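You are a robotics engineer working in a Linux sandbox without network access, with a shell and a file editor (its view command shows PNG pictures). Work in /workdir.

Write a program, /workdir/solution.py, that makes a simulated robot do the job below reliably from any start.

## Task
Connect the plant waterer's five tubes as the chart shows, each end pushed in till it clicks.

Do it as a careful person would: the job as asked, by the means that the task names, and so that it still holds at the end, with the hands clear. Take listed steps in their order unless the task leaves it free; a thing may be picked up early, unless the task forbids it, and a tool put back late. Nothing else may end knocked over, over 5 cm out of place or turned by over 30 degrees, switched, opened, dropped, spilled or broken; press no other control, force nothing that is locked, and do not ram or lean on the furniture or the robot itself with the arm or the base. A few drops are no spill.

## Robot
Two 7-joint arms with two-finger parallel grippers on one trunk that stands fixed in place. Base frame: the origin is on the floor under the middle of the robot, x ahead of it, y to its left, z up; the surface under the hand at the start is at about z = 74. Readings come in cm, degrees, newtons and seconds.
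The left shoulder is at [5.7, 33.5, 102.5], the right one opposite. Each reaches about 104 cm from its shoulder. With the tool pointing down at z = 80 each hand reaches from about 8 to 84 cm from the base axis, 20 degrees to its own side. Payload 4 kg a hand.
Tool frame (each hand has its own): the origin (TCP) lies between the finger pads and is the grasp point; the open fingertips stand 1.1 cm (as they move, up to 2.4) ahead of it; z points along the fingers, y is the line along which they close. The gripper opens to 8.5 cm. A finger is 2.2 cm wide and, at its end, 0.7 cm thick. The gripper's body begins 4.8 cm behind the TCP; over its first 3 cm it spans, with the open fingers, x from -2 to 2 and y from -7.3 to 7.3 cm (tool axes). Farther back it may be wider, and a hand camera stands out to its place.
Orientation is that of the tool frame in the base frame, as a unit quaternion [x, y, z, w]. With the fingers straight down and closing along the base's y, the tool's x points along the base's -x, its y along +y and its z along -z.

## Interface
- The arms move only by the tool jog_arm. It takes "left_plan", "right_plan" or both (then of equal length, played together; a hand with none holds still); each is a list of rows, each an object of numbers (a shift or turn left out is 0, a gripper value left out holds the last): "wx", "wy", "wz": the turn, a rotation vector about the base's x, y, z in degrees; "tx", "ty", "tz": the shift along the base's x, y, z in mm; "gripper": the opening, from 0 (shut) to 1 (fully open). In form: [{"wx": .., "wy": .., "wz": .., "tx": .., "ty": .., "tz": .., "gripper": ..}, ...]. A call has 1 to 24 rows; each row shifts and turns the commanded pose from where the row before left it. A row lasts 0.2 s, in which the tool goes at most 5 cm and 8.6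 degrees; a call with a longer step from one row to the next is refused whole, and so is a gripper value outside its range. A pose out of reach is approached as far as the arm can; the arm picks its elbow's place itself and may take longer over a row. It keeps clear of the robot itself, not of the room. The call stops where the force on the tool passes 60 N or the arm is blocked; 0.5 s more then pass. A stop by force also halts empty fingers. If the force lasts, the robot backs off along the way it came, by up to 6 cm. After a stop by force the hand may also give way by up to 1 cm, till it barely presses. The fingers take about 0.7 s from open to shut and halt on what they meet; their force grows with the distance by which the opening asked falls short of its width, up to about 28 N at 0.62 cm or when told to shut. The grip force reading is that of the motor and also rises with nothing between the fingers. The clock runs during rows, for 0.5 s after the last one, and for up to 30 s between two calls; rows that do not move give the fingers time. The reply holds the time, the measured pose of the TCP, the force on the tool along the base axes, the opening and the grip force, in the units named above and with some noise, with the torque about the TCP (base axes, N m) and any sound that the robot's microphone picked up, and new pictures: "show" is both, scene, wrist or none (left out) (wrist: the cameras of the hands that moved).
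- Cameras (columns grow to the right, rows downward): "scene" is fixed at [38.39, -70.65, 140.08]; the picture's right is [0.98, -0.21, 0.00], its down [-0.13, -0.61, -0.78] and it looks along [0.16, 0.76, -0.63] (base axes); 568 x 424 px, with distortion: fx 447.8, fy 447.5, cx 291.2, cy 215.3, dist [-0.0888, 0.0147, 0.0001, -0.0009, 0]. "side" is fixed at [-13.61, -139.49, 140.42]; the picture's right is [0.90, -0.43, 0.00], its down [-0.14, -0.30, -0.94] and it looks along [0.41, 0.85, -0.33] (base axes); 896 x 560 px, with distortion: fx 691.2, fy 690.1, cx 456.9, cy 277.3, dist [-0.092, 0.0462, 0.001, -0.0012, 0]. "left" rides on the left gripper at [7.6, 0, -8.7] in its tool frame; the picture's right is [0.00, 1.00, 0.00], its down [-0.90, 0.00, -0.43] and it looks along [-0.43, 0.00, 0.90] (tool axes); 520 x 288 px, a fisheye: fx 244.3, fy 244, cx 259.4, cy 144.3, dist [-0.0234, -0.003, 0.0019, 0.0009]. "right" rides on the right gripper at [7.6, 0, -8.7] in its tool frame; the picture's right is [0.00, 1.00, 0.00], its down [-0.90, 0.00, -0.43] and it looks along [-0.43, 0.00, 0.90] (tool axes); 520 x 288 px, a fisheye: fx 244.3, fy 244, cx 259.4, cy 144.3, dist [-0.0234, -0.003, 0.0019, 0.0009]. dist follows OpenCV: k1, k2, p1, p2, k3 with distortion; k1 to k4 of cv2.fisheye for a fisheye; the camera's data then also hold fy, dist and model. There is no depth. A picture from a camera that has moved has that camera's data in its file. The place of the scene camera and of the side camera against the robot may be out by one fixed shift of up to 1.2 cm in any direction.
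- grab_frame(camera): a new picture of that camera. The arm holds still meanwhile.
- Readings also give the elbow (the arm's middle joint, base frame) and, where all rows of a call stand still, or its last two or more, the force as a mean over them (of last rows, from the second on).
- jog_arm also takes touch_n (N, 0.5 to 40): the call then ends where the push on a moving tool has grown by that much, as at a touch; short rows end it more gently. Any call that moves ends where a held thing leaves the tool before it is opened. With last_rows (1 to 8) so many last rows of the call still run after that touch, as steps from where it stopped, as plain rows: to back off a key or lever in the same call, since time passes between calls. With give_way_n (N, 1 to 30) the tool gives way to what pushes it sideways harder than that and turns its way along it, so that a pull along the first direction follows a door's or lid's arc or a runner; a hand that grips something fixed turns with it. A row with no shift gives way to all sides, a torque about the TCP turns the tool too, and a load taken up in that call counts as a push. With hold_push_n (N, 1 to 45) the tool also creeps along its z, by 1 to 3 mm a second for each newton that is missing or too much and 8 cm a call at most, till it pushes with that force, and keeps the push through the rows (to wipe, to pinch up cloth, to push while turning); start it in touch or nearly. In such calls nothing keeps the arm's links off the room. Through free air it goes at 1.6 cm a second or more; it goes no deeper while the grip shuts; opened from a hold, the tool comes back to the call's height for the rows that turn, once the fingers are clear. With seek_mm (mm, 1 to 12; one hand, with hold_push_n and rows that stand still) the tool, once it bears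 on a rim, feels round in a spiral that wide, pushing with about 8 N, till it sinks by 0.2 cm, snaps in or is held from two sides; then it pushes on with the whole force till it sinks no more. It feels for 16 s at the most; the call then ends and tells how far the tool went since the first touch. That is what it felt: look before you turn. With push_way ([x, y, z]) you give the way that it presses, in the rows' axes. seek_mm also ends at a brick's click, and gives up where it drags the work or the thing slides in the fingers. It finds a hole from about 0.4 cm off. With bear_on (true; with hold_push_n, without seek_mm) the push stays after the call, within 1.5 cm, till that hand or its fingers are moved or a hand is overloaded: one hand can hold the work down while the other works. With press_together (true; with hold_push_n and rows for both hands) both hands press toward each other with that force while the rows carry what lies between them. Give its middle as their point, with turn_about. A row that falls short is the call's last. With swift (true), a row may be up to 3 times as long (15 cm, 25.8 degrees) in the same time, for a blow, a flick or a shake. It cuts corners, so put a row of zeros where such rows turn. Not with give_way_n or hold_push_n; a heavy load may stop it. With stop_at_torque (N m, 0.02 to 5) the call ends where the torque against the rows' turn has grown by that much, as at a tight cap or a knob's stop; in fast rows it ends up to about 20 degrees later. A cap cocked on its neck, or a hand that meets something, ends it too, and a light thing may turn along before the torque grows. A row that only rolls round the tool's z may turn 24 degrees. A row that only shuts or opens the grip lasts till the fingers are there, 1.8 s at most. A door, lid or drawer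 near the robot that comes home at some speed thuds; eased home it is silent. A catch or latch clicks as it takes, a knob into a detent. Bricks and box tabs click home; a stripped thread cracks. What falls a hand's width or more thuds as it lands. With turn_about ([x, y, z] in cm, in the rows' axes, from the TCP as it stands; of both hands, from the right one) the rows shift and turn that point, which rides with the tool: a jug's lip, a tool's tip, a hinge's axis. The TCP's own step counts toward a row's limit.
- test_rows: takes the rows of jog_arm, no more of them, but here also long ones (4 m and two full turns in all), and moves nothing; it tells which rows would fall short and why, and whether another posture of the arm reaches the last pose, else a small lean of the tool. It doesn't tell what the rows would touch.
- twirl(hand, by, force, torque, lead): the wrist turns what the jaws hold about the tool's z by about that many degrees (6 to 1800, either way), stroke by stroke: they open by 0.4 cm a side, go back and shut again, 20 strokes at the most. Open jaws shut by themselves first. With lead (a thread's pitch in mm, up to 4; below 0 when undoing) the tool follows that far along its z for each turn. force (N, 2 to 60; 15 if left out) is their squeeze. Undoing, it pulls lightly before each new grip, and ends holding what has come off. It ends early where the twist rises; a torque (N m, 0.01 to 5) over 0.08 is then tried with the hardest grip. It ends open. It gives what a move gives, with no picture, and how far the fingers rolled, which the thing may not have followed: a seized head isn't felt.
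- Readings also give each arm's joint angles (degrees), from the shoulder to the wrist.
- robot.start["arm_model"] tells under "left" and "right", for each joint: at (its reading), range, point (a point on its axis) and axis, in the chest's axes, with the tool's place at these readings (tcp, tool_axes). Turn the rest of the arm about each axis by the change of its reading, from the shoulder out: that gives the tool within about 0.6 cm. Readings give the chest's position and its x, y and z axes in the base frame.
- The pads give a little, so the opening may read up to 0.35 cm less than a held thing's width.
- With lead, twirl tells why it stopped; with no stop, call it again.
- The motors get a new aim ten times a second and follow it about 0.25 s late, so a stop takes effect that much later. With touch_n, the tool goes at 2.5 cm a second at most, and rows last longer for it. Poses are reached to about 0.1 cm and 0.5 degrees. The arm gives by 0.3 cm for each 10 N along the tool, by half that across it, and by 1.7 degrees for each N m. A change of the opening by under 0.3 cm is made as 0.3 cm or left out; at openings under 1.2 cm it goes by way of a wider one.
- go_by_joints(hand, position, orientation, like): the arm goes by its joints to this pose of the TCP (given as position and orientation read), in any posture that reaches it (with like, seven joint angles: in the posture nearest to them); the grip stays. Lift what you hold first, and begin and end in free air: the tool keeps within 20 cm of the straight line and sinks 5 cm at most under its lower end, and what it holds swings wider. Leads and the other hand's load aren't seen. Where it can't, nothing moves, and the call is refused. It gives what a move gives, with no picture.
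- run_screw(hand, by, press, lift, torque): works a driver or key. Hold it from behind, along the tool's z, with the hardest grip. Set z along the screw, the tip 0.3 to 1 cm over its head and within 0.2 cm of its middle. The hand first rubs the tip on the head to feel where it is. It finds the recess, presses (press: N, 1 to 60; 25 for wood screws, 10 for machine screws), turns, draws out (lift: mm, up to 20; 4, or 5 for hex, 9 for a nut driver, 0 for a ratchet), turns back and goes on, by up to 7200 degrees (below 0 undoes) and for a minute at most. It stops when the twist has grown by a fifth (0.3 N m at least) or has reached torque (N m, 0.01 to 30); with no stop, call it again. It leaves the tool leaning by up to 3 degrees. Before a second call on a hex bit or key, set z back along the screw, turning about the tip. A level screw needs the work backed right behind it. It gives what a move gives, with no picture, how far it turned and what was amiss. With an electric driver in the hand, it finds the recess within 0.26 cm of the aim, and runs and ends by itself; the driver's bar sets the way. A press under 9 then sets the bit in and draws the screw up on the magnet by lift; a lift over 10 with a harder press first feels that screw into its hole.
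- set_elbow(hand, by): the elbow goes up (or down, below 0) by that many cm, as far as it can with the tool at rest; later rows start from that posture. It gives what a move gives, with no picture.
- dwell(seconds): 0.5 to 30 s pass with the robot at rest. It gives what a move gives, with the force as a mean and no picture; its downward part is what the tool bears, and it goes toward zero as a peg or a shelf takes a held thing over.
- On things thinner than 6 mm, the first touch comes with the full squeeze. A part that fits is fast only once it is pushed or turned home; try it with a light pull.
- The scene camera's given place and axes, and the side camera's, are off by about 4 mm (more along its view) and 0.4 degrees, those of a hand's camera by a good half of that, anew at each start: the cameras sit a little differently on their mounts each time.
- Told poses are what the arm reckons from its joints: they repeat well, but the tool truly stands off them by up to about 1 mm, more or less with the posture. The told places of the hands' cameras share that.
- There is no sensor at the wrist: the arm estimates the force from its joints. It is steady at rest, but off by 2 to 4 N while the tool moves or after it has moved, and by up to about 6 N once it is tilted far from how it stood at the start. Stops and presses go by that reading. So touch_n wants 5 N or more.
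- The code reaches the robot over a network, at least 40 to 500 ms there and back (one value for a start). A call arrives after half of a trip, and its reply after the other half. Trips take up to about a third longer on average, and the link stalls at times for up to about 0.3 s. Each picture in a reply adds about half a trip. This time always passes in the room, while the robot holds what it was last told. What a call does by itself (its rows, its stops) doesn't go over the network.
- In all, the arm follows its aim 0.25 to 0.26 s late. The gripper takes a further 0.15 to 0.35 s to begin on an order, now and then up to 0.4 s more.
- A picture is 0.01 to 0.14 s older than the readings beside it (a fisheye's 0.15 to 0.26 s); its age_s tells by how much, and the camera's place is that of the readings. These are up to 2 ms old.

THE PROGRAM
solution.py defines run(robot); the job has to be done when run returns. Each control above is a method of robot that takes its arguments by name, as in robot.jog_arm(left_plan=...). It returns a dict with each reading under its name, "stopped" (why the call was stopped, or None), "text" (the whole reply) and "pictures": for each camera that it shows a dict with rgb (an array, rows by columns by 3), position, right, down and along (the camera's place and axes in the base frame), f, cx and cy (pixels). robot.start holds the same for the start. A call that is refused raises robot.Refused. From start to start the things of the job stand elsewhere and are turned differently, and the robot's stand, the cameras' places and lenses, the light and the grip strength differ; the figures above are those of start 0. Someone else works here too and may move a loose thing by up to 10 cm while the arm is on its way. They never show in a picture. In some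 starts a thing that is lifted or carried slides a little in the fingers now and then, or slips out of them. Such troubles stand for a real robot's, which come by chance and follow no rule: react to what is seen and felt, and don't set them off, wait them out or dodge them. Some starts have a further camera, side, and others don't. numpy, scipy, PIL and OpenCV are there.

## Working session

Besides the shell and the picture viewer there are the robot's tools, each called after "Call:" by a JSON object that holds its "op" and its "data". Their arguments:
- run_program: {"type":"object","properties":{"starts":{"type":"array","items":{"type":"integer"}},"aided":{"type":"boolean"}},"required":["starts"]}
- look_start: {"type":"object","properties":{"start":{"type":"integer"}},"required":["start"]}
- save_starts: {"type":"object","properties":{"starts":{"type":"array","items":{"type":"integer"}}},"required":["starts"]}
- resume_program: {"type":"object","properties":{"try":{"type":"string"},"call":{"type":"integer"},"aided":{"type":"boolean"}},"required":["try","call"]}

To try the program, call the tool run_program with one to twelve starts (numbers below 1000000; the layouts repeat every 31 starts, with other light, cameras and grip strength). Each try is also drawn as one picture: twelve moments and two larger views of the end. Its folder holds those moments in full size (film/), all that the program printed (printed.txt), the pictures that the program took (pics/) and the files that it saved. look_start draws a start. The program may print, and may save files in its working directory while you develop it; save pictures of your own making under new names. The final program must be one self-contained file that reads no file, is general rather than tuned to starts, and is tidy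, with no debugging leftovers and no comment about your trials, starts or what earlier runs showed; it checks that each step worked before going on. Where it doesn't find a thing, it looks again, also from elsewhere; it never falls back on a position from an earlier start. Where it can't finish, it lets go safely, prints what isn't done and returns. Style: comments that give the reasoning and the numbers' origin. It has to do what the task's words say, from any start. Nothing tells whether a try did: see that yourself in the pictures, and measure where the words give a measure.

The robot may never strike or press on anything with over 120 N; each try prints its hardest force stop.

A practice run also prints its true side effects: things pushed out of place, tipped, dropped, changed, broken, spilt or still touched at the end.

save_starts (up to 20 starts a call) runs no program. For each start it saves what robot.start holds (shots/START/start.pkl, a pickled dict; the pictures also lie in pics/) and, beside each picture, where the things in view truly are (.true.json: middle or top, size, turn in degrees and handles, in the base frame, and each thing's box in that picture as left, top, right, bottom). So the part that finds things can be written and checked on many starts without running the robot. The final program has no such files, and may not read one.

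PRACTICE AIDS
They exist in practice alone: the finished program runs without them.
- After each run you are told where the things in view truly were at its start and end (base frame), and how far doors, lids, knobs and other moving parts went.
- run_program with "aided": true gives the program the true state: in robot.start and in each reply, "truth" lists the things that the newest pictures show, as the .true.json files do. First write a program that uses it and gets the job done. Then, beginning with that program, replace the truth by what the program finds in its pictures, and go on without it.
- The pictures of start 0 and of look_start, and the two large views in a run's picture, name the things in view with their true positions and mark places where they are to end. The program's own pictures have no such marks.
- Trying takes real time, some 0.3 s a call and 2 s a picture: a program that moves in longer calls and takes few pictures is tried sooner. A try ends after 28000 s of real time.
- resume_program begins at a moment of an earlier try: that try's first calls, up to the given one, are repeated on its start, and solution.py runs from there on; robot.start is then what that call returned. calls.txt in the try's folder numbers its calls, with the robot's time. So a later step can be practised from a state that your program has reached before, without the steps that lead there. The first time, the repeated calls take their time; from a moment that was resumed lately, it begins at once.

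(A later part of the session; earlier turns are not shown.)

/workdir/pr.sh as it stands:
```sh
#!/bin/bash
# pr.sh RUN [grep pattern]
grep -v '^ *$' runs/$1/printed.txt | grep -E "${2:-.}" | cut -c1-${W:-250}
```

Call:
{"op": "run_program", "data": {"starts": [100,101,112,118,96,98,107,103,18,21], "aided": true}}

```text
start 100: the program ran to its end; ended at 829 s after 384 calls; force stops 0; side effects: none; picture: runs/024_start100/film.png
truly, at the start (base frame, cm): blue tube middle [43.4, 43.5, 74.4]; blue tube connector middle [53.1, 43.5, 74.7], turned -103.0 degrees; blue tube connector middle [52.0, 39.2, 74.7], turned -103.0 degrees; black tube middle [31.5, 31.6, 74.4]; black tube connector middle [41.1, 32.8, 74.7], turned -97.0 degrees; black tube connector middle [40.6, 28.4, 74.7], turned -97.0 degrees; green tube middle [28.8, 6.2, 74.3]; green tube connector middle [36.4, 12.2, 74.7], turned -65.0 degrees; green tube connector middle [38.2, 8.2, 74.7], turned -65.0 degrees; red tube middle [35.3, -3.4, 74.5]; red tube connector middle [44.3, -4.0, 74.9], turned 96.0 degrees; red tube connector middle [43.9, -6.7, 74.7], turned 62.0 degrees; yellow tube middle [37.3, -16.8, 74.4]; yellow tube connector middle [46.6, -18.2, 74.7], turned -112.0 degrees; yellow tube connector middle [45.9, -21.0, 74.7], turned -104.0 degrees; drip pump middle [47.9, 8.1, 76.8], turned -90.0 degrees
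truly, at the end (base frame, cm): blue tube middle [53.4, -2.1, 90.4]; blue tube connector middle [58.1, -9.6, 82.9], turned 132.0 degrees; blue tube connector middle [49.1, 4.2, 80.7], turned 117.0 degrees; black tube middle [55.1, 21.6, 91.4]; black tube connector middle [61.8, 29.6, 86.3], turned -119.0 degrees; black tube connector middle [49.0, 15.6, 80.8], turned -75.0 degrees; green tube middle [53.2, 0.1, 90.8]; green tube connector middle [49.1, 0.4, 80.8], turned -105.0 degrees; green tube connector middle [58.4, -1.4, 82.9], turned -84.0 degrees; red tube middle [52.9, 9.5, 90.8]; red tube connector middle [58.7, 6.9, 83.0], turned -138.0 degrees; red tube connector middle [49.0, 11.8, 80.7], turned -125.0 degrees; yellow tube middle [53.8, 10.5, 90.9]; yellow tube connector middle [49.1, 8.0, 80.7], turned 58.0 degrees; yellow tube connector middle [59.0, 15.0, 82.9], turned 40.0 degrees; sealed water tank middle [61.3, 29.6, 79.6], turned -88.0 degrees
                                                                                                                                                                                                                                                                                                                                                                                                                                                                                                                                                                                                                                                                                                                                                                                                                                                                                                                                                                                                                                                                                                                                                                                                                                                                                                                                                                                                                                                                          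                                                                                                                                                                                                                                                                                                                                                                                                                                                                                                                                                                                                                                                                                                                                                                                                                                                                                                                                                                                                                                                                                           
real 1781 sim 828.9 calls 384

start 101: the program ran to its end; ended at 797 s after 379 calls; force stops 0; side effects: none; picture: runs/024_start101/film.png
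truly, at the start (base frame, cm): blue tube middle [44.6, 27.1, 74.4]; blue tube connector middle [54.1, 28.4, 74.7], turned -96.0 degrees; blue tube connector middle [53.7, 24.0, 74.7], turned -96.0 degrees; black tube middle [35.6, 20.4, 74.4]; black tube connector middle [45.2, 21.6, 74.7], turned -96.0 degrees; black tube connector middle [44.7, 17.3, 74.7], turned -96.0 degrees; green tube middle [33.7, 10.4, 74.4]; green tube connector middle [43.4, 11.2, 74.7], turned -99.0 degrees; green tube connector middle [42.7, 6.9, 74.7], turned -99.0 degrees; red tube middle [27.3, -27.0, 74.4]; red tube connector middle [35.4, -21.7, 74.7], turned -70.0 degrees; red tube connector middle [36.9, -25.9, 74.7], turned -70.0 degrees; yellow tube middle [26.5, -37.8, 74.4]; yellow tube connector middle [34.3, -32.0, 74.7], turned -67.0 degrees; yellow tube connector middle [36.1, -36.1, 74.7], turned -67.0 degrees; herb trough middle [54.6, -12.7, 79.6], turned -94.0 degrees
truly, at the end (base frame, cm): blue tube middle [47.3, -16.7, 90.0]; blue tube connector middle [52.1, -24.9, 82.9], turned 122.0 degrees; blue tube connector middle [41.3, -10.3, 80.8], turned 110.0 degrees; black tube middle [49.4, 6.6, 90.9]; black tube connector middle [58.0, 13.7, 86.3], turned -115.0 degrees; black tube connector middle [41.5, 1.2, 80.7], turned -66.0 degrees; green tube middle [45.8, -15.9, 90.9]; green tube connector middle [41.2, -14.0, 80.8], turned -31.0 degrees; green tube connector middle [52.7, -16.8, 83.0], turned -4.0 degrees; red tube middle [46.4, -5.2, 90.8]; red tube connector middle [53.2, -8.4, 83.0], turned -178.0 degrees; red tube connector middle [41.4, -2.7, 80.8], turned -149.0 degrees; yellow tube middle [47.4, -4.5, 90.7]; yellow tube connector middle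 [41.3, -6.4, 80.8], turned 65.0 degrees; yellow tube connector middle [53.8, -0.4, 82.9], turned 36.0 degrees; dip tube middle [45.2, 35.5, 79.9], turned 90.0 degrees
                                                                                                                                                                                                                                                                                                                                                                                                                                                                                                                                                                                                                                                                                                                                                                                                                                                                                                                                                                                                                                                                                                                                                                                                                                                                                                                                                                                                                                                                                                                                                                                                                                                                                                                                                                                                                                                                                                                                                                                                                                                                                                                                                                                                                                                                                                                        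                                                                                                                                                                                                                                             
real 1634 sim 797.1 calls 379

start 112: the program ran to its end; ended at 1209 s after 573 calls; force stops 0; side effects: wt black tube is still touched; picture: runs/024_start112/film.png
truly, at the start (base frame, cm): blue tube middle [32.6, 32.3, 74.8]; blue tube connector middle [40.5, 37.5, 74.7], turned -65.0 degrees; blue tube connector middle [42.4, 33.5, 74.7], turned -65.0 degrees; black tube middle [24.7, 29.7, 74.4]; black tube connector middle [34.3, 28.8, 74.7], turned -109.0 degrees; black tube connector middle [32.9, 24.6, 74.7], turned -109.0 degrees; green tube middle [36.2, 27.0, 74.4]; green tube connector middle [45.2, 23.3, 74.7], turned -126.0 degrees; green tube connector middle [42.6, 19.8, 74.7], turned -126.0 degrees; red tube middle [23.2, -17.0, 74.5]; red tube connector middle [30.1, -10.2, 74.8], turned -58.0 degrees; red tube connector middle [32.2, -13.7, 74.7], turned -57.0 degrees; yellow tube middle [25.6, -17.0, 74.6]; yellow tube connector middle [34.8, -20.2, 74.7], turned -122.0 degrees; yellow tube connector middle [32.4, -23.7, 74.7], turned -121.0 degrees; dip tube middle [48.8, 45.5, 79.9], turned 90.0 degrees
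truly, at the end (base frame, cm): blue tube middle [47.5, -6.5, 89.6]; blue tube connector middle [52.9, -14.6, 83.0], turned 124.0 degrees; blue tube connector middle [42.3, -1.1, 80.8], turned 110.0 degrees; black tube middle [44.9, -18.8, 116.6]; black tube connector middle [48.1, -24.3, 107.4], turned 109.0 degrees; black tube connector middle [43.6, -17.2, 114.0], turned -70.0 degrees; green tube middle [47.1, -4.7, 90.9]; green tube connector middle [52.7, -6.4, 82.9], turned 142.0 degrees; green tube connector middle [42.4, -4.8, 80.8], turned 123.0 degrees; red tube middle [46.5, 4.7, 90.9]; red tube connector middle [52.5, 1.8, 83.0], turned -173.0 degrees; red tube connector middle [42.2, 6.5, 80.8], turned -145.0 degrees; yellow tube middle [47.0, 5.7, 90.8]; yellow tube connector middle [52.3, 10.0, 83.0], turned -173.0 degrees; yellow tube connector middle [42.3, 2.8, 80.7], turned -144.0 degrees; sealed water tank middle [56.0, 24.8, 79.6], turned -80.0 degrees
                                                                                                                                                                                                                                                                                                                                                                                                                                                                                                                                                                                                                                                                                                                                                                                                                                                                                                                                                                                                                                                                                                                                                                                                                                                                                                                                                                                                                                                                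                                                                                                                                                                                                                                                                                                                                                                                                                                                                                                                                                                                                                                                                                                                                                                                                                                                                                                                                                                                                                                                                                                    
real 2877 sim 1208.8 calls 572

start 118: the program ran to its end; ended at 807 s after 378 calls; force stops 0; side effects: none; picture: runs/024_start118/film.png
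truly, at the start (base frame, cm): blue tube middle [33.4, 32.6, 74.4]; blue tube connector middle [42.1, 36.5, 74.7], turned -79.0 degrees; blue tube connector middle [43.1, 32.2, 74.7], turned -79.0 degrees; black tube middle [39.5, 27.0, 74.4]; black tube connector middle [48.9, 29.2, 74.7], turned -90.0 degrees; black tube connector middle [48.9, 24.8, 74.7], turned -90.0 degrees; green tube middle [29.2, 23.8, 74.4]; green tube connector middle [38.6, 22.9, 74.8], turned -111.0 degrees; green tube connector middle [37.4, 18.1, 74.7], turned -114.0 degrees; red tube middle [39.2, -18.9, 74.8]; red tube connector middle [46.9, -13.6, 74.7], turned 133.0 degrees; red tube connector middle [47.7, -15.9, 74.8], turned 102.0 degrees; yellow tube middle [35.0, -20.1, 74.6]; yellow tube connector middle [44.3, -21.6, 74.7], turned -111.0 degrees; yellow tube connector middle [43.6, -24.3, 74.7], turned -104.0 degrees; dip tube middle [50.2, 45.5, 79.9], turned 90.0 degrees
truly, at the end (base frame, cm): blue tube middle [52.4, -6.1, 89.5]; blue tube connector middle [57.9, -14.4, 83.0], turned 132.0 degrees; blue tube connector middle [46.7, -0.8, 80.8], turned 117.0 degrees; black tube middle [53.1, 18.5, 90.6]; black tube connector middle [60.0, 28.0, 86.3], turned -117.0 degrees; black tube connector middle [46.2, 10.7, 80.8], turned -63.0 degrees; green tube middle [51.4, -5.5, 91.0]; green tube connector middle [46.9, -4.5, 80.7], turned -29.0 degrees; green tube connector middle [57.8, -6.4, 83.0], turned -8.0 degrees; red tube middle [51.2, 4.5, 90.8]; red tube connector middle [46.4, 6.8, 80.8], turned 31.0 degrees; red tube connector middle [57.7, 2.0, 83.0], turned -4.0 degrees; yellow tube middle [52.0, 5.6, 90.8]; yellow tube connector middle [46.6, 3.1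, 80.7], turned 63.0 degrees; yellow tube connector middle [57.5, 10.1, 83.0], turned 38.0 degrees; sealed water tank middle [59.5, 28.0, 79.6], turned -78.0 degrees
                                                                                                                                                                                                                                                                                                                                                                                                                                                                                                                                                                                                                                                                                                                                                                                                                                                                                                                                                                                                                                                                                                                                                                                                                                                                                                                                                                                                                                                                                                                                                                                                                                                                                                                                                                                                                                                                                                                                                                                                                                                                                                                                                                                                                                                                                                                          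                                                                                                                                                                                                                                           
real 1734 sim 807.2 calls 378

start 96: the program ran to its end; ended at 1375 s after 613 calls; force stops 0; side effects: none; picture: runs/024_start96/film.png
truly, at the start (base frame, cm): blue tube middle [41.4, 34.6, 74.4]; blue tube connector middle [50.6, 32.0, 74.7], turned -118.0 degrees; blue tube connector middle [49.7, 30.4, 74.7], turned -105.0 degrees; black tube middle [35.9, 22.7, 75.9]; black tube connector middle [45.0, 25.0, 74.9], turned 134.0 degrees; black tube connector middle [44.7, 20.0, 74.7], turned 69.0 degrees; green tube middle [32.7, 15.0, 74.3]; green tube connector middle [42.3, 14.3, 74.7], turned -107.0 degrees; green tube connector middle [41.0, 10.1, 74.7], turned -107.0 degrees; red tube middle [37.9, -22.4, 74.4]; red tube connector middle [45.6, -16.5, 74.7], turned -66.0 degrees; red tube connector middle [47.4, -20.6, 74.7], turned -66.0 degrees; yellow tube middle [43.8, -29.5, 74.4]; yellow tube connector middle [53.3, -28.0, 74.7], turned -94.0 degrees; yellow tube connector middle [53.0, -32.4, 74.7], turned -94.0 degrees; herb trough middle [64.0, -8.9, 79.6], turned -91.0 degrees
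truly, at the end (base frame, cm): blue tube middle [55.5, -13.4, 89.9]; blue tube connector middle [62.1, -21.2, 82.9], turned 136.0 degrees; blue tube connector middle [50.4, -5.9, 80.8], turned 117.0 degrees; black tube middle [57.8, 10.1, 91.2]; black tube connector middle [66.9, 16.1, 86.4], turned -116.0 degrees; black tube connector middle [50.1, 5.6, 80.8], turned -99.0 degrees; green tube middle [56.1, -11.0, 90.9]; green tube connector middle [50.6, -9.6, 80.8], turned -34.0 degrees; green tube connector middle [62.2, -13.0, 83.0], turned -4.0 degrees; red tube middle [55.5, -1.7, 90.7]; red tube connector middle [62.4, -4.8, 82.9], turned -173.0 degrees; red tube connector middle [50.2, 1.7, 80.8], turned -148.0 degrees; yellow tube middle [41.9, -13.8, 77.0]; yellow tube connector middle [30.5, -16.6, 73.3], turned -57.0 degrees; yellow tube connector middle [41.6, -21.3, 74.7], turned -85.0 degrees; dip tube middle [55.2, 40.5, 79.9], turned 90.0 degrees
                                                                                                                                                                                                                                                                                                                                                                                                                                                                                                                                                                                                                                                                                                                                                                                                                                                                                                                                                                                                                                                                                                                                                                                                                                                                                                                                                                                                                                                                         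                                                                                                                                                                                                                                                                                                                                                                                                                                                                                                                                                                                                                                                                                                                                                                                                                                                                                                                                                                                                                                                                                           
real 2556 sim 1375.0 calls 612

start 98: the program ran to its end; ended at 804 s after 383 calls; force stops 0; side effects: none; picture: runs/024_start98/film.png
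truly, at the start (base frame, cm): blue tube middle [39.2, 32.2, 74.4]; blue tube connector middle [48.8, 33.6, 74.7], turned -95.0 degrees; blue tube connector middle [48.4, 29.2, 74.7], turned -95.0 degrees; black tube middle [36.8, 22.1, 74.4]; black tube connector middle [46.4, 23.5, 74.7], turned -95.0 degrees; black tube connector middle [46.0, 19.1, 74.7], turned -95.0 degrees; green tube middle [38.2, 14.3, 74.4]; green tube connector middle [47.8, 15.8, 74.7], turned -95.0 degrees; green tube connector middle [47.5, 11.4, 74.7], turned -94.0 degrees; red tube middle [35.8, -18.1, 74.4]; red tube connector middle [45.0, -15.2, 74.7], turned -86.0 degrees; red tube connector middle [45.3, -19.6, 74.7], turned -86.0 degrees; yellow tube middle [41.8, -25.6, 74.4]; yellow tube connector middle [51.4, -26.7, 74.7], turned -110.0 degrees; yellow tube connector middle [49.9, -30.8, 74.7], turned -109.0 degrees; drip pump middle [44.0, -2.0, 76.8], turned -90.0 degrees
truly, at the end (base frame, cm): blue tube middle [52.5, -9.6, 90.2]; blue tube connector middle [58.8, -15.7, 82.9], turned 146.0 degrees; blue tube connector middle [45.3, -5.8, 80.7], turned 116.0 degrees; black tube middle [51.8, 14.0, 90.4]; black tube connector middle [45.2, 5.7, 80.8], turned 68.0 degrees; black tube connector middle [58.1, 24.4, 86.3], turned 29.0 degrees; green tube middle [50.9, -8.9, 90.8]; green tube connector middle [45.3, -9.5, 80.7], turned -36.0 degrees; green tube connector middle [58.2, -7.6, 82.9], turned -4.0 degrees; red tube middle [50.6, 1.5, 90.8]; red tube connector middle [57.6, 0.6, 82.9], turned -164.0 degrees; red tube connector middle [45.2, 1.8, 80.8], turned -139.0 degrees; yellow tube middle [51.4, 2.3, 90.5]; yellow tube connector middle [45.3, -1.9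, 80.8], turned 67.0 degrees; yellow tube connector middle [57.1, 8.7, 83.0], turned 44.0 degrees; dip tube middle [50.2, 40.5, 79.9], turned 90.0 degrees
                                                                                                                                                                                                                                                                                                                                                                                                                                                                                                                                                                                                                                                                                                                                                                                                                                                                                                                                                                                                                                                                                                                                                                                                                                                                                                                                                                                                                                                                                                                                                                                                                                                                                                                                                                                                                                                                                                                                                                                                                                                                                                                                                                                                                                                                                                                                     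                                                                                                                                                                                                                                
real 1756 sim 803.5 calls 383

start 107: the program ran to its end; ended at 867 s after 395 calls; force stops 0; side effects: none; picture: runs/024_start107/film.png
truly, at the start (base frame, cm): blue tube middle [36.8, 17.9, 74.5]; blue tube connector middle [46.1, 21.4, 74.7], turned -81.0 degrees; blue tube connector middle [46.2, 16.8, 74.8], turned -82.0 degrees; black tube middle [46.2, 16.6, 74.4]; black tube connector middle [55.7, 18.1, 74.7], turned -94.0 degrees; black tube connector middle [55.4, 13.9, 74.7], turned -93.0 degrees; green tube middle [31.7, 7.5, 74.2]; green tube connector middle [40.8, 10.9, 74.7], turned -83.0 degrees; green tube connector middle [41.3, 6.5, 74.7], turned -83.0 degrees; red tube middle [43.7, -24.7, 74.4]; red tube connector middle [52.6, -21.0, 74.7], turned -81.0 degrees; red tube connector middle [53.3, -25.4, 74.7], turned -81.0 degrees; yellow tube middle [41.9, -39.8, 74.4]; yellow tube connector middle [49.0, -33.1, 74.7], turned -60.0 degrees; yellow tube connector middle [51.2, -36.9, 74.7], turned -60.0 degrees; dip tube middle [55.2, 35.5, 79.9], turned 90.0 degrees
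truly, at the end (base frame, cm): blue tube middle [55.8, -16.2, 90.4]; blue tube connector middle [61.8, -22.8, 82.9], turned 142.0 degrees; blue tube connector middle [50.6, -10.8, 80.8], turned 112.0 degrees; black tube middle [59.5, 7.5, 90.9]; black tube connector middle [67.0, 16.1, 86.4], turned -117.0 degrees; black tube connector middle [52.7, 0.5, 80.8], turned -81.0 degrees; green tube middle [55.8, -13.5, 90.7]; green tube connector middle [62.0, -14.7, 83.0], turned 137.0 degrees; green tube connector middle [49.9, -14.5, 80.8], turned 110.0 degrees; red tube middle [56.3, -4.3, 91.0]; red tube connector middle [62.4, -6.4, 83.0], turned -178.0 degrees; red tube connector middle [52.0, -3.3, 80.8], turned -158.0 degrees; yellow tube middle [56.9, -3.6, 90.7]; yellow tube connector middle [51.3, -7.0, 80.8], turned 51.0 degrees; yellow tube connector middle [62.7, 1.8, 83.0], turned 34.0 degrees; dip tube middle [55.2, 35.5, 79.9], turned 90.0 degrees
                                                                                                                                                                                                                                                                                                                                                                                                                                                                                                                                                                                                                                                                                                                                                                                                                                                                                                                                                                                                                                                                                                                                                                                                                                                                                                                                                                                                                                                                            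                                                                                                                                                                                                                                                                                                                                                                                                                                                                                                                                                                                                                                                                                                                                                                                                                                                                                                                                                                                                                                                                                         
real 1796 sim 867.3 calls 395

start 103: the program ran to its end; ended at 826 s after 427 calls; force stops 0; side effects: none; picture: runs/024_start103/film.png
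truly, at the start (base frame, cm): blue tube middle [23.8, 19.4, 74.3]; blue tube connector middle [33.2, 21.6, 74.7], turned -90.0 degrees; blue tube connector middle [33.2, 17.3, 74.7], turned -90.0 degrees; black tube middle [33.1, 19.5, 74.7]; black tube connector middle [42.7, 19.7, 74.7], turned -103.0 degrees; black tube connector middle [41.7, 15.4, 74.7], turned -103.0 degrees; green tube middle [30.7, 12.1, 74.4]; green tube connector middle [40.3, 11.4, 74.7], turned -108.0 degrees; green tube connector middle [39.0, 7.2, 74.7], turned -108.0 degrees; red tube middle [26.5, -23.3, 74.4]; red tube connector middle [36.1, -22.2, 74.7], turned -96.0 degrees; red tube connector middle [35.6, -26.6, 74.7], turned -97.0 degrees; yellow tube middle [28.2, -30.6, 74.4]; yellow tube connector middle [37.8, -32.3, 74.7], turned -114.0 degrees; yellow tube connector middle [35.9, -36.3, 74.7], turned -113.0 degrees; sealed water tank middle [52.9, 17.8, 79.6], turned -89.0 degrees
truly, at the end (base frame, cm): blue tube middle [46.6, -17.0, 90.1]; blue tube connector middle [41.0, -10.9, 80.7], turned -21.0 degrees; blue tube connector middle [53.9, -23.4, 82.9], turned 2.0 degrees; black tube middle [46.7, 7.9, 90.5]; black tube connector middle [39.3, 0.5, 80.7], turned 87.0 degrees; black tube connector middle [53.3, 17.8, 86.3], turned 33.0 degrees; green tube middle [46.9, -14.6, 90.9]; green tube connector middle [41.5, -14.6, 80.7], turned -23.0 degrees; green tube connector middle [53.2, -15.3, 82.9], turned 5.0 degrees; red tube middle [45.4, -5.1, 90.7]; red tube connector middle [52.5, -7.0, 83.0], turned -167.0 degrees; red tube connector middle [39.9, -3.4, 80.8], turned -136.0 degrees; yellow tube middle [46.2, -4.1, 90.6]; yellow tube connector middle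 [40.4, -7.1, 80.8], turned 74.0 degrees; yellow tube connector middle [51.8, 1.1, 82.9], turned 48.0 degrees; dip tube middle [45.2, 35.5, 79.9], turned 90.0 degrees
                                                                                                                                                                                                                                                                                                                                                                                                                                                                                                                                                                                                                                                                                                                                                                                                                                                                                                                                                                                                                                                                                                                                                                                                                                                                                                                                                                                                                                                                                                                                                                                                                                                                                                                                                                                                                                                                                                                                                                                                                                                                                                                                                                                                                                                                                                                         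                                                                                                                                                                                                                                            
real 1766 sim 826.0 calls 427

start 18: the program ran to its end; ended at 763 s after 376 calls; force stops 0; side effects: none; picture: runs/024_start18/film.png
truly, at the start (base frame, cm): blue tube middle [36.6, 32.5, 74.4]; blue tube connector middle [44.8, 37.6, 74.7], turned -72.0 degrees; blue tube connector middle [46.2, 33.4, 74.7], turned -72.0 degrees; black tube middle [31.7, 23.2, 74.2]; black tube connector middle [39.4, 29.0, 74.7], turned -66.0 degrees; black tube connector middle [41.1, 25.0, 74.7], turned -66.0 degrees; green tube middle [43.7, 17.6, 74.4]; green tube connector middle [52.6, 21.3, 74.7], turned -81.0 degrees; green tube connector middle [53.3, 16.9, 74.7], turned -81.0 degrees; red tube middle [36.4, -14.8, 74.4]; red tube connector middle [45.2, -10.9, 74.7], turned -79.0 degrees; red tube connector middle [46.1, -15.2, 74.7], turned -79.0 degrees; yellow tube middle [41.2, -22.6, 74.4]; yellow tube connector middle [50.9, -22.1, 74.7], turned -101.0 degrees; yellow tube connector middle [50.1, -26.5, 74.7], turned -101.0 degrees; dip tube middle [55.2, 45.5, 79.9], turned 90.0 degrees
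truly, at the end (base frame, cm): blue tube middle [57.7, -5.9, 90.4]; blue tube connector middle [62.4, -13.1, 82.9], turned 134.0 degrees; blue tube connector middle [52.2, -0.4, 80.8], turned 125.0 degrees; black tube middle [57.7, 17.1, 90.9]; black tube connector middle [50.3, 10.9, 80.8], turned 78.0 degrees; black tube connector middle [64.9, 26.0, 86.3], turned 29.0 degrees; green tube middle [56.4, -5.1, 91.0]; green tube connector middle [52.8, -4.1, 80.8], turned -26.0 degrees; green tube connector middle [62.7, -5.0, 83.0], turned -5.0 degrees; red tube middle [56.6, 4.5, 90.6]; red tube connector middle [51.0, 7.1, 80.8], turned 71.0 degrees; red tube connector middle [62.9, 3.3, 83.0], turned 41.0 degrees; yellow tube middle [56.6, 6.9, 90.7]; yellow tube connector middle [51.5, 3.4, 80.8], turned 69.0 degrees; yellow tube connector middle [63.2, 11.5, 83.0], turned 38.0 degrees; dip tube middle [55.2, 45.5, 79.9], turned 90.0 degrees
                                                                                                                                                                                                                                                                                                                                                                                                                                                                                                                                                                                                                                                                                                                                                                                                                                                                                                                                                                                                                                                                                                                                                                                                                                                                                                                                                                                                                                                                                           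                                                                                                                                                                                                                                                                                                                                                                                                                                                                                                                                                                                                                                                                                                                                                                                                                                                                                                                                                                                                                                                                          
real 1605 sim 763.0 calls 376

start 21: the program ran to its end; ended at 819 s after 376 calls; force stops 0; side effects: none; picture: runs/024_start21/film.png
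truly, at the start (base frame, cm): blue tube middle [27.2, 19.2, 74.4]; blue tube connector middle [36.6, 21.4, 74.7], turned -90.0 degrees; blue tube connector middle [36.6, 17.0, 74.7], turned -90.0 degrees; black tube middle [24.7, 9.8, 74.3]; black tube connector middle [33.9, 12.9, 74.7], turned -85.0 degrees; black tube connector middle [34.3, 8.5, 74.7], turned -85.0 degrees; green tube middle [34.2, 4.8, 74.4]; green tube connector middle [43.8, 5.9, 74.7], turned -97.0 degrees; green tube connector middle [43.3, 1.5, 74.7], turned -97.0 degrees; red tube middle [28.1, -24.4, 74.4]; red tube connector middle [37.7, -25.5, 74.7], turned -110.0 degrees; red tube connector middle [36.2, -29.6, 74.7], turned -110.0 degrees; yellow tube middle [34.6, -39.4, 74.4]; yellow tube connector middle [44.1, -37.4, 74.7], turned -91.0 degrees; yellow tube connector middle [44.0, -41.8, 74.7], turned -91.0 degrees; sealed water tank middle [55.0, 11.6, 79.6], turned -100.0 degrees
truly, at the end (base frame, cm): blue tube middle [46.7, -20.5, 90.3]; blue tube connector middle [51.7, -27.7, 83.0], turned 134.0 degrees; blue tube connector middle [40.9, -15.2, 80.8], turned 122.0 degrees; black tube middle [47.6, 2.7, 90.7]; black tube connector middle [39.8, -3.8, 80.7], turned 72.0 degrees; black tube connector middle [55.4, 11.5, 86.4], turned 28.0 degrees; green tube middle [45.6, -19.9, 90.9]; green tube connector middle [41.3, -18.9, 80.8], turned -27.0 degrees; green tube connector middle [52.3, -19.6, 83.0], turned -8.0 degrees; red tube middle [45.8, -9.2, 90.8]; red tube connector middle [52.9, -11.3, 83.0], turned -180.0 degrees; red tube connector middle [40.2, -7.6, 80.7], turned -143.0 degrees; yellow tube middle [47.1, -8.3, 90.5]; yellow tube connector middle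 [40.6, -11.3, 80.8], turned 69.0 degrees; yellow tube connector middle [53.5, -3.2, 83.0], turned 36.0 degrees; dip tube middle [45.2, 30.5, 79.9], turned 90.0 degrees
                                                                                                                                                                                                                                                                                                                                                                                                                                                                                                                                                                                                                                                                                                                                                                                                                                                                                                                                                                                                                                                                                                                                                                                                                                                                                                                                                                                                                                                                                                                                                                                                                                                                                                                                                                                                                                                                                                                                                                                                                                                                                                                                                                                                                                                                                                                       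                                                                                                                                                                                                                                              
real 1668 sim 819.4 calls 376
```

```bash
cd /workdir; for s in 100 101 118 98 107 103 18 21 112 96; do echo == $s; W=170 ./pr.sh 024_start$s 'MISHAP|DONE|Trace|Error|Not done'; done
```

```text
== 100
[80 178s] DONE red
[158 335s] DONE yellow
[232 506s] DONE green
[305 653s] DONE blue
[381 822s] DONE black
== 101
[80 158s] DONE red
[157 337s] DONE yellow
[230 502s] DONE green
[302 638s] DONE blue
[376 790s] DONE black
== 118
[81 174s] DONE red
[154 313s] DONE yellow
[227 478s] DONE blue
[302 635s] DONE black
[375 801s] DONE green
== 98
[79 162s] DONE red
[151 305s] DONE yellow
[226 482s] DONE green
[305 640s] DONE blue
[380 797s] DONE black
== 107
[78 160s] DONE red
[167 371s] DONE yellow
[240 541s] DONE green
[319 702s] DONE blue
[392 860s] DONE black
== 103
[79 152s] DONE red
[153 289s] DONE yellow
[233 463s] DONE green
[319 628s] DONE blue
[387 760s] MISHAP the plug has slid in the right hand l [56.41 21.48 93.6 ] F[-1.8 -1.1  0.2] w1.4 q[-38  47 -54  90   1  52 -98] | r [35.12  3.32 88.15] F[ 0.2 -0.2  0.4
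[424 820s] DONE black
== 18
[78 153s] DONE red
[150 291s] DONE yellow
[223 455s] DONE green
[298 603s] DONE blue
[373 757s] DONE black
== 21
[79 177s] DONE red
[152 326s] DONE yellow
[225 500s] DONE green
[298 654s] DONE blue
[373 813s] DONE black
== 112
[79 152s] DONE red
[155 333s] DONE yellow
[233 505s] DONE blue
[306 640s] DONE green
[373 772s] MISHAP the plug has slid in the right hand l [59.97 28.57 93.53] F[-0.3 -4.8 -0.6] w1.39 q[-41  51 -52  79   4  62 -94] | r [37.98 13.66 87.94] F[-2.5  2.   0.
[439 912s] MISHAP the plug didn't click l [56.39 25.85 89.44] F[-0.4 -3.8 -0.5] w1.39 q[-41  50 -50  91   1  50 -92] | r [41.02  9.9  82.15] F[-3.6  1.6  1.9] w1.35 q[ 47
[449 929s] MISHAP the hanging plug isn't in sight l [ 49.76   9.81 117.41] F[ 0.5 -4.   0.3] w1.39 q[  15   33  -36   43   22  111 -141] | r [ 40.98  -2.51 112.45] F[-2.4
[474 965s] MISHAP the plug has slid in the right hand l [59.58 28.5  93.66] F[ 0.4 -4.5 -0.8] w1.39 q[-39  49 -48  80  -1  61 -91] | r [38.39 13.63 88.05] F[-2.7  0.7  1.
[484 983s] MISHAP the hanging plug isn't in sight l [ 49.7    9.79 117.53] F[-0.5 -1.9  0. ] w1.35 q[  16   32  -34   43   20  111 -140] | r [ 40.97  -2.59 112.52] F[-3.2
[496 1004s] MISHAP the hanging plug isn't between the fingers l [ 49.69   9.81 117.55] F[-0.3 -1.6 -0.1] w1.35 q[  16   32  -34   43   20  111 -140] | r [46.45  2.58 96.9
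[510 1030s] MISHAP the hanging plug isn't between the fingers l [ 49.7    9.81 117.54] F[ 0.4 -1.9  0.2] w1.35 q[  15   33  -36   43   22  111 -141] | r [46.49  2.59 97.0
[548 1151s] MISHAP the hanging plug isn't in sight l [ 49.72   9.78 117.47] F[ 0.  -3.1 -0.2] w1.39 q[   9   19  -15   63   -9   89 -126] | r [ 40.89  -2.57 112.53] F[-2.
[557 1168s] MISHAP the hanging plug isn't in sight l [ 49.83  10.26 117.64] F[-0.6  3.9  1.7] w1.39 q[   9   19  -15   63   -9   89 -125] | r [ 53.91   2.66 112.48] F[-3.
[566 1184s] MISHAP the hanging plug isn't in sight l [ 49.72   9.82 117.47] F[ 0.3 -2.5 -0.2] w1.35 q[   9   19  -15   63   -9   89 -126] | r [ 47.13   7.9  105.97] F[-2.
Not done, these tubes aren't connected: black
== 96
[82 159s] DONE red
[152 291s] MISHAP the right hand has no hold of the plug l [62.1   4.43 86.14] F[1.3 2.8 0.7] w1.4 q[ -12   52  -46   91   16   26 -139] | r [47.02 -2.44 80.98] F[2.5 0.4
[162 306s] MISHAP the hanging plug isn't in sight l [ 49.76   9.78 117.46] F[-0.7  2.  -1.3] w1.4 q[  12   35  -48   43   29  112 -145] | r [ 40.96  -2.56 112.5 ] F[2.4 0
[167 312s] MISHAP the hanging plug isn't in sight l [ 49.76   9.78 117.46] F[-0.4  1.6 -0.2] w1.4 q[  12   35  -48   43   29  112 -145] | r [ 40.93  -2.61 112.48] F[ 2.1 
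[248 518s] DONE green
[271 586s] MISHAP the left hand has no hold of the plug l [49.52 30.4  76.69] F[0.89 1.18 0.43] w0.56 q[-29  58 -56 103  57  57 142] | r [ 42.01 -27.   114.03] F[0.33 0.2
[354 781s] MISHAP the right hand has no hold of the plug l [66.81 17.14 89.48] F[0.8 1.5 1. ] w1.36 q[ -23   58  -47   69    5   57 -103] | r [46.95  5.17 80.96] F[ 1.2 -
[391 840s] DONE black
[424 923s] MISHAP the hanging plug isn't in sight l [ 51.21  13.18 121.27] F[0.1 1.5 0.5] w1.36 q[-30  42 -94  60  27  92  38] | r [ 41.58  -0.92 112.53] F[ 1.   1.4 -0.4
[429 929s] MISHAP the hanging plug isn't in sight l [ 51.21  13.18 121.27] F[0.2 1.5 0.4] w1.36 q[-30  42 -94  60  27  92  38] | r [ 41.6   -0.99 112.5 ] F[ 0.6  1.2 -0.6
[434 935s] MISHAP the hanging plug isn't in sight l [ 51.21  13.18 121.27] F[0.2 1.7 0.2] w1.36 q[-30  42 -94  60  27  92  38] | r [ 41.53  -0.94 112.55] F[ 2.4  1.7 -1. 
[489 1086s] MISHAP the hanging plug isn't in sight l [ 42.73   4.28 112.42] F[0.2 1.6 1.2] w8.5 q[ -32   20  -66   91  -13   61 -118] | r [ 39.48  -5.75 117.45] F[-1.8 -1
[494 1092s] MISHAP the hanging plug isn't in sight l [ 42.78   4.28 112.44] F[0.7 1.6 0.3] w8.5 q[ -31   20  -66   90  -12   62 -119] | r [ 39.49  -5.74 117.45] F[-0.5  1
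[499 1098s] MISHAP the hanging plug isn't in sight l [ 42.76   4.27 112.5 ] F[1.1 2.3 0.1] w8.5 q[ -31   20  -66   91  -12   62 -118] | r [ 39.48  -5.74 117.46] F[-0.5 -0
[531 1176s] MISHAP the hanging plug isn't in sight l [ 45.61  10.6  112.52] F[-0.6  2.8  1.1] w8.5 q[ -42   27  -75   88   -4   66 -118] | r [ 40.84  -0.3  121.36] F[ 1.8
[608 1368s] DONE blue
Not done, these tubes aren't connected: yellow
```

```bash
cd /workdir && W=230 ./pr.sh 024_start96 | awk '/DONE red/{f=1} f' | head -64 | cut -c1-230
```

```text
[82 159s] DONE red
[89 171s] recheck 0.67 0.67 [-0.3 -0.4  0. ] 0.0
[89 171s] found {'yellow': (array([ 52.66, -32.49]), 1.0, 0.0)}
   [91 173.9] NEW pot holder [ 56.  -44.   75.8]
[94 176s] grasps [(array([ 53., -28.]), 90, (0.0, 2.8), 0.1), (array([ 53., -32.]), 90, (0.0, 2.8), 0.1), (array([ 53., -28.]), 90, (0.0, 1.9), 0.4), (array([ 53., -32.]), 90, (0.0, 1.9), 0.5), (array([ 53., -32.]), 55, (0.0, 2.8)
[97 186s] near 0.0 2.8 [ 53.07 -28.07  74.69] [ 53.14 -28.06  74.7 ] [ 1.   -0.08 -0.03] 1.0 true [ 53.3 -28.   74.7]
[99 191s] picked r [ 53.26 -28.08  76.75] F[ 0.92  1.22 -0.46] w1.4 q[-25  60 -55  94  53  60 129] [-0. -0.  2.] [-0.19 -0.02  2.04]
[110 219s] viewed l [ 45.6   10.7  112.52] F[1.1 2.8 0.8] w8.5 q[ -42   27  -75   88   -4   66 -118] | r [ 40.77  -0.3  121.34] F[ 1.7 -1.1  0.6] w1.4 q[ 10  22 -76  72  51  94 -74] [-0.25 -0.07  2.1 ]
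[110 219s] fit 1.0
[110 219s] hanging [ 50.    0.  102.5] [ 49.63   4.08 101.31] [-0.32  0.08 -0.94] 1.0 true [ 49.7   4.1 101.4]
[114 226s] fit 1.0
[114 226s] close [ 49.6    4.16 101.42] [-0.32  0.07 -0.95] 1.0 true [ 0.1  -0.06 -0.02]
[118 232s] took l [ 50.14   4.99 103.26] F[1.08 2.09 1.94] w1.4 q[ -15   46  -60   72    4   76 -131] [0.24 0.   2.05] true [0.23 0.05 2.12]
[119 234s] swap l [ 49.8    9.8  117.47] F[ 0.7  1.6 -0.8] w1.4 q[  13   34  -44   42   26  112 -144] | r [ 39.92   1.43 107.51] F[2.5 1.3 1.7] w1.4 q[ 13  26 -72  94  56  78 -92] [ 0.3  -0.01  2.09]
[127 252s] viewed l [ 49.81   9.77 117.45] F[0.  1.1 0.8] w1.4 q[  13   34  -44   42   26  112 -144] | r [ 40.96  -2.47 112.53] F[0.6 0.9 0.8] w8.5 q[ -2  15 -76  97  50  70 100] [0.3  0.09 2.17]
[127 252s] fit 0.98
[127 252s] hanging [ 51.38   2.38 102.5 ] [ 47.98   1.89 101.97] [-0.06  0.29 -0.95] 0.98 true [ 47.9   2.  102. ]
[131 260s] fit 1.0
[131 260s] close [ 47.97   1.94 101.96] [-0.06  0.29 -0.96] 1.0 true [-0.07  0.06  0.04]
[135 265s] took r [ 47.05   1.3  103.78] F[ 2.51 -1.02  1.37] w1.4 q[ -3  22 -65 107  58  41  88] [ 0.21 -0.    2.1 ] true [ 0.26 -0.02  2.05]
[137 268s] recheck 0.68 0.68 [-0.3 -0.1  0. ] 0.0
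[137 268s] recheck 0.81 0.81 [-0.  -0.2  0. ] 0.0
[137 268s] over l [ 61.09   6.76 103.96] F[0.8 2.  1. ] w1.4 q[ -19   39  -56   80   10   50 -139] | r [ 46.7   -2.07 106.96] F[ 0.5 -0.1 -1.9] w1.4 q[  6  32 -65  79  43  82 109] [0.27 0.05 2.07] [0.24 0.07 2.07]
[147 277s] port [50.22 -2.1  79.6 ] [50.34 -2.08 79.52] 0.8 slide 0.05
[147 277s] port [62.34  3.47 81.8 ] [62.48  3.44 81.7 ] 0.86 slide 0.12
[150 282s] hover l [62.1   4.42 86.1 ] F[1.2 2.6 1.5] w1.4 q[ -12   52  -46   91   16   26 -139] | r [49.14 -2.1  83.85] F[2.8 0.  1.1] w1.4 q[ 21  45 -43 114  92  54  55] [0.25 0.02 2.13] [ 0.26 -0.    2.07]
   [151 286.3] jog_arm stopped: stopped in row 17 (right hand): the force on the tool changed by as much as was asked; the commanded pose now lies on the row's line, as far along as the tool got | []
[151 286s] pushed right (0.12, 0, 0) [-0.05  0.03 -0.61] [3.1 1.6 3.5] 1.4 0 [ 0.23 -0.02  2.08]
   [152 291.0] jog_arm stopped: stopped in row 20 (right hand): the held thing left the tool; the commanded pose is now the measured one | []
[152 291s] pushed right (0.12, 0, 0.5) [-2.09 -0.26 -2.51] [2.5 0.4 3.2] 0.0 0 [-2.87  0.22  1.82]
yellow tube: the right hand has no hold of the plug
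[152 291s] MISHAP the right hand has no hold of the plug l [62.1   4.43 86.14] F[1.3 2.8 0.7] w1.4 q[ -12   52  -46   91   16   26 -139] | r [47.02 -2.44 80.98] F[2.5 0.4 3.2] w0.0 q[ 26  48 -40 120 103  56  39]
[162 306s] viewed l [ 49.76   9.78 117.46] F[-0.7  2.  -1.3] w1.4 q[  12   35  -48   43   29  112 -145] | r [ 40.96  -2.56 112.5 ] F[2.4 0.6 1.9] w8.5 q[  1  12 -69  97  46  68 103] [0.3  0.01 2.18]
[162 306s] fit 0.41
[162 306s] fit 0.44
yellow tube: the hanging plug isn't in sight
[162 306s] MISHAP the hanging plug isn't in sight l [ 49.76   9.78 117.46] F[-0.7  2.  -1.3] w1.4 q[  12   35  -48   43   29  112 -145] | r [ 40.96  -2.56 112.5 ] F[2.4 0.6 1.9] w8.5 q[  1  12 -69  97  46  68 103]
[167 312s] viewed l [ 49.76   9.78 117.46] F[-0.4  1.6 -0.2] w1.4 q[  12   35  -48   43   29  112 -145] | r [ 40.93  -2.61 112.48] F[ 2.1  0.9 -0.8] w8.5 q[  1  12 -69  97  47  68 102] [0.3  0.01 2.18]
[167 312s] fit 0.36
[167 312s] fit 0.44
yellow tube: the hanging plug isn't in sight
[167 312s] MISHAP the hanging plug isn't in sight l [ 49.76   9.78 117.46] F[-0.4  1.6 -0.2] w1.4 q[  12   35  -48   43   29  112 -145] | r [ 40.93  -2.61 112.48] F[ 2.1  0.9 -0.8] w8.5 q[  1  12 -69  97  47  68 102]
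   [170 339.1] jog_arm stopped: stopped in row 22 (left hand): the force on the tool changed by as much as was asked; the commanded pose now lies on the row's line, as far along as the tool got | []
[178 361s] recheck 0.66 0.66 [-0.3 -0.4  0. ] 0.0
[178 361s] found {}
[182 378s] recheck 0.68 0.68 [-0.3  0.5  0. ] 3.0
[182 378s] found {'yellow': (array([34.85, 15.18]), 1.0, 0.81), 'green': (array([41.96, 14.29]), 1.0, 0.13), 'blue': (array([49.33, 30.35]), 0.97, 0.0), 'black': (array([45.29, 25.91]), 1.0, 0.55)}
   [185 397.7] NEW mini funnel [46.2 40.5 78. ]
[188 400s] grasps [(array([42., 14.]), 90, (0.0, 2.8), 0.0), (array([42., 14.]), 90, (0.0, 1.9), 0.4), (array([42., 14.]), 90, (1.2, 1.9), 0.6), (array([42., 14.]), 90, (-1.2, 1.9), 0.6), (array([42., 14.]), 55, (0.0, 2.8), 0.7)]
[191 410s] near 0.0 2.8 [42.05 14.33 74.7 ] [42.08 14.33 74.71] [ 0.95 -0.3  -0.05] 1.0 true [42.3 14.3 74.7]
[193 415s] picked l [42.15 14.33 76.65] F[0.56 1.68 0.41] w1.4 q[ -2  50 -45 111  50  45 124] [0. 0. 2.] [-0.22  0.    1.94]
[204 442s] viewed l [ 40.86   0.33 121.35] F[ 1.4  2.8 -2. ] w1.4 q[ 10  22 -77  72  52  95 -75] | r [ 53.66 -10.92 112.45] F[-1.4 -0.6 -0.7] w8.5 q[ -29   35  -65   73    1   72 -119] [-0.29  0.01  1.97]
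[204 442s] fit 1.0
[204 442s] hanging [ 50.    0.  102.5] [ 50.42   4.06 101.84] [-0.29  0.06 -0.96] 1.0 true [ 50.2   4.1 101.9]
[208 452s] fit 0.98
[208 452s] close [ 50.34   3.92 101.93] [-0.29  0.08 -0.95] 0.98 true [-0.14  0.18 -0.03]
[212 458s] took r [ 50.88   2.8  103.63] F[-0.89 -1.77 -0.9 ] w1.4 q[ -11   47  -59   73   -1   64 -131] [0.28 0.   2.04] true [0.16 0.09 2.23]
[213 460s] swap l [ 39.91  -1.4  107.46] F[ 1.5  2.9 -0.4] w1.4 q[ 12  27 -73  94  57  79 -94] | r [ 49.73  -9.82 117.6 ] F[ 0.4  1.7 -2.2] w1.4 q[  13   34  -42   42   25  112 -143] [0.18 0.07 2.21]
[221 478s] viewed l [ 40.25  -5.51 112.39] F[-0.5  3.5 -1.7] w8.5 q[ 21  27 -70  85  61  84  90] | r [ 49.74  -9.79 117.57] F[ 0.3 -0.1 -1.5] w1.4 q[  13   34  -42   42   25  112 -143] [0.22 0.07 2.18]
[221 478s] fit 1.0
[221 478s] hanging [ 51.38  -2.38 102.5 ] [ 46.31  -2.91 104.33] [ 0.01 -0.3  -0.95] 1.0 true [ 46.3  -2.9 104.3]
[225 484s] fit 1.0
[225 484s] close [ 46.29  -2.97 104.36] [ 0.02 -0.3  -0.95] 1.0 true [ 0.01  0.07 -0.06]
[229 490s] took l [ 45.26  -2.37 106.17] F[ 1.1   2.9  -0.67] w1.36 q[ -4  23 -75 108  68  49  76] [0.27 0.   2.11] true [0.27 0.01 2.13]
```

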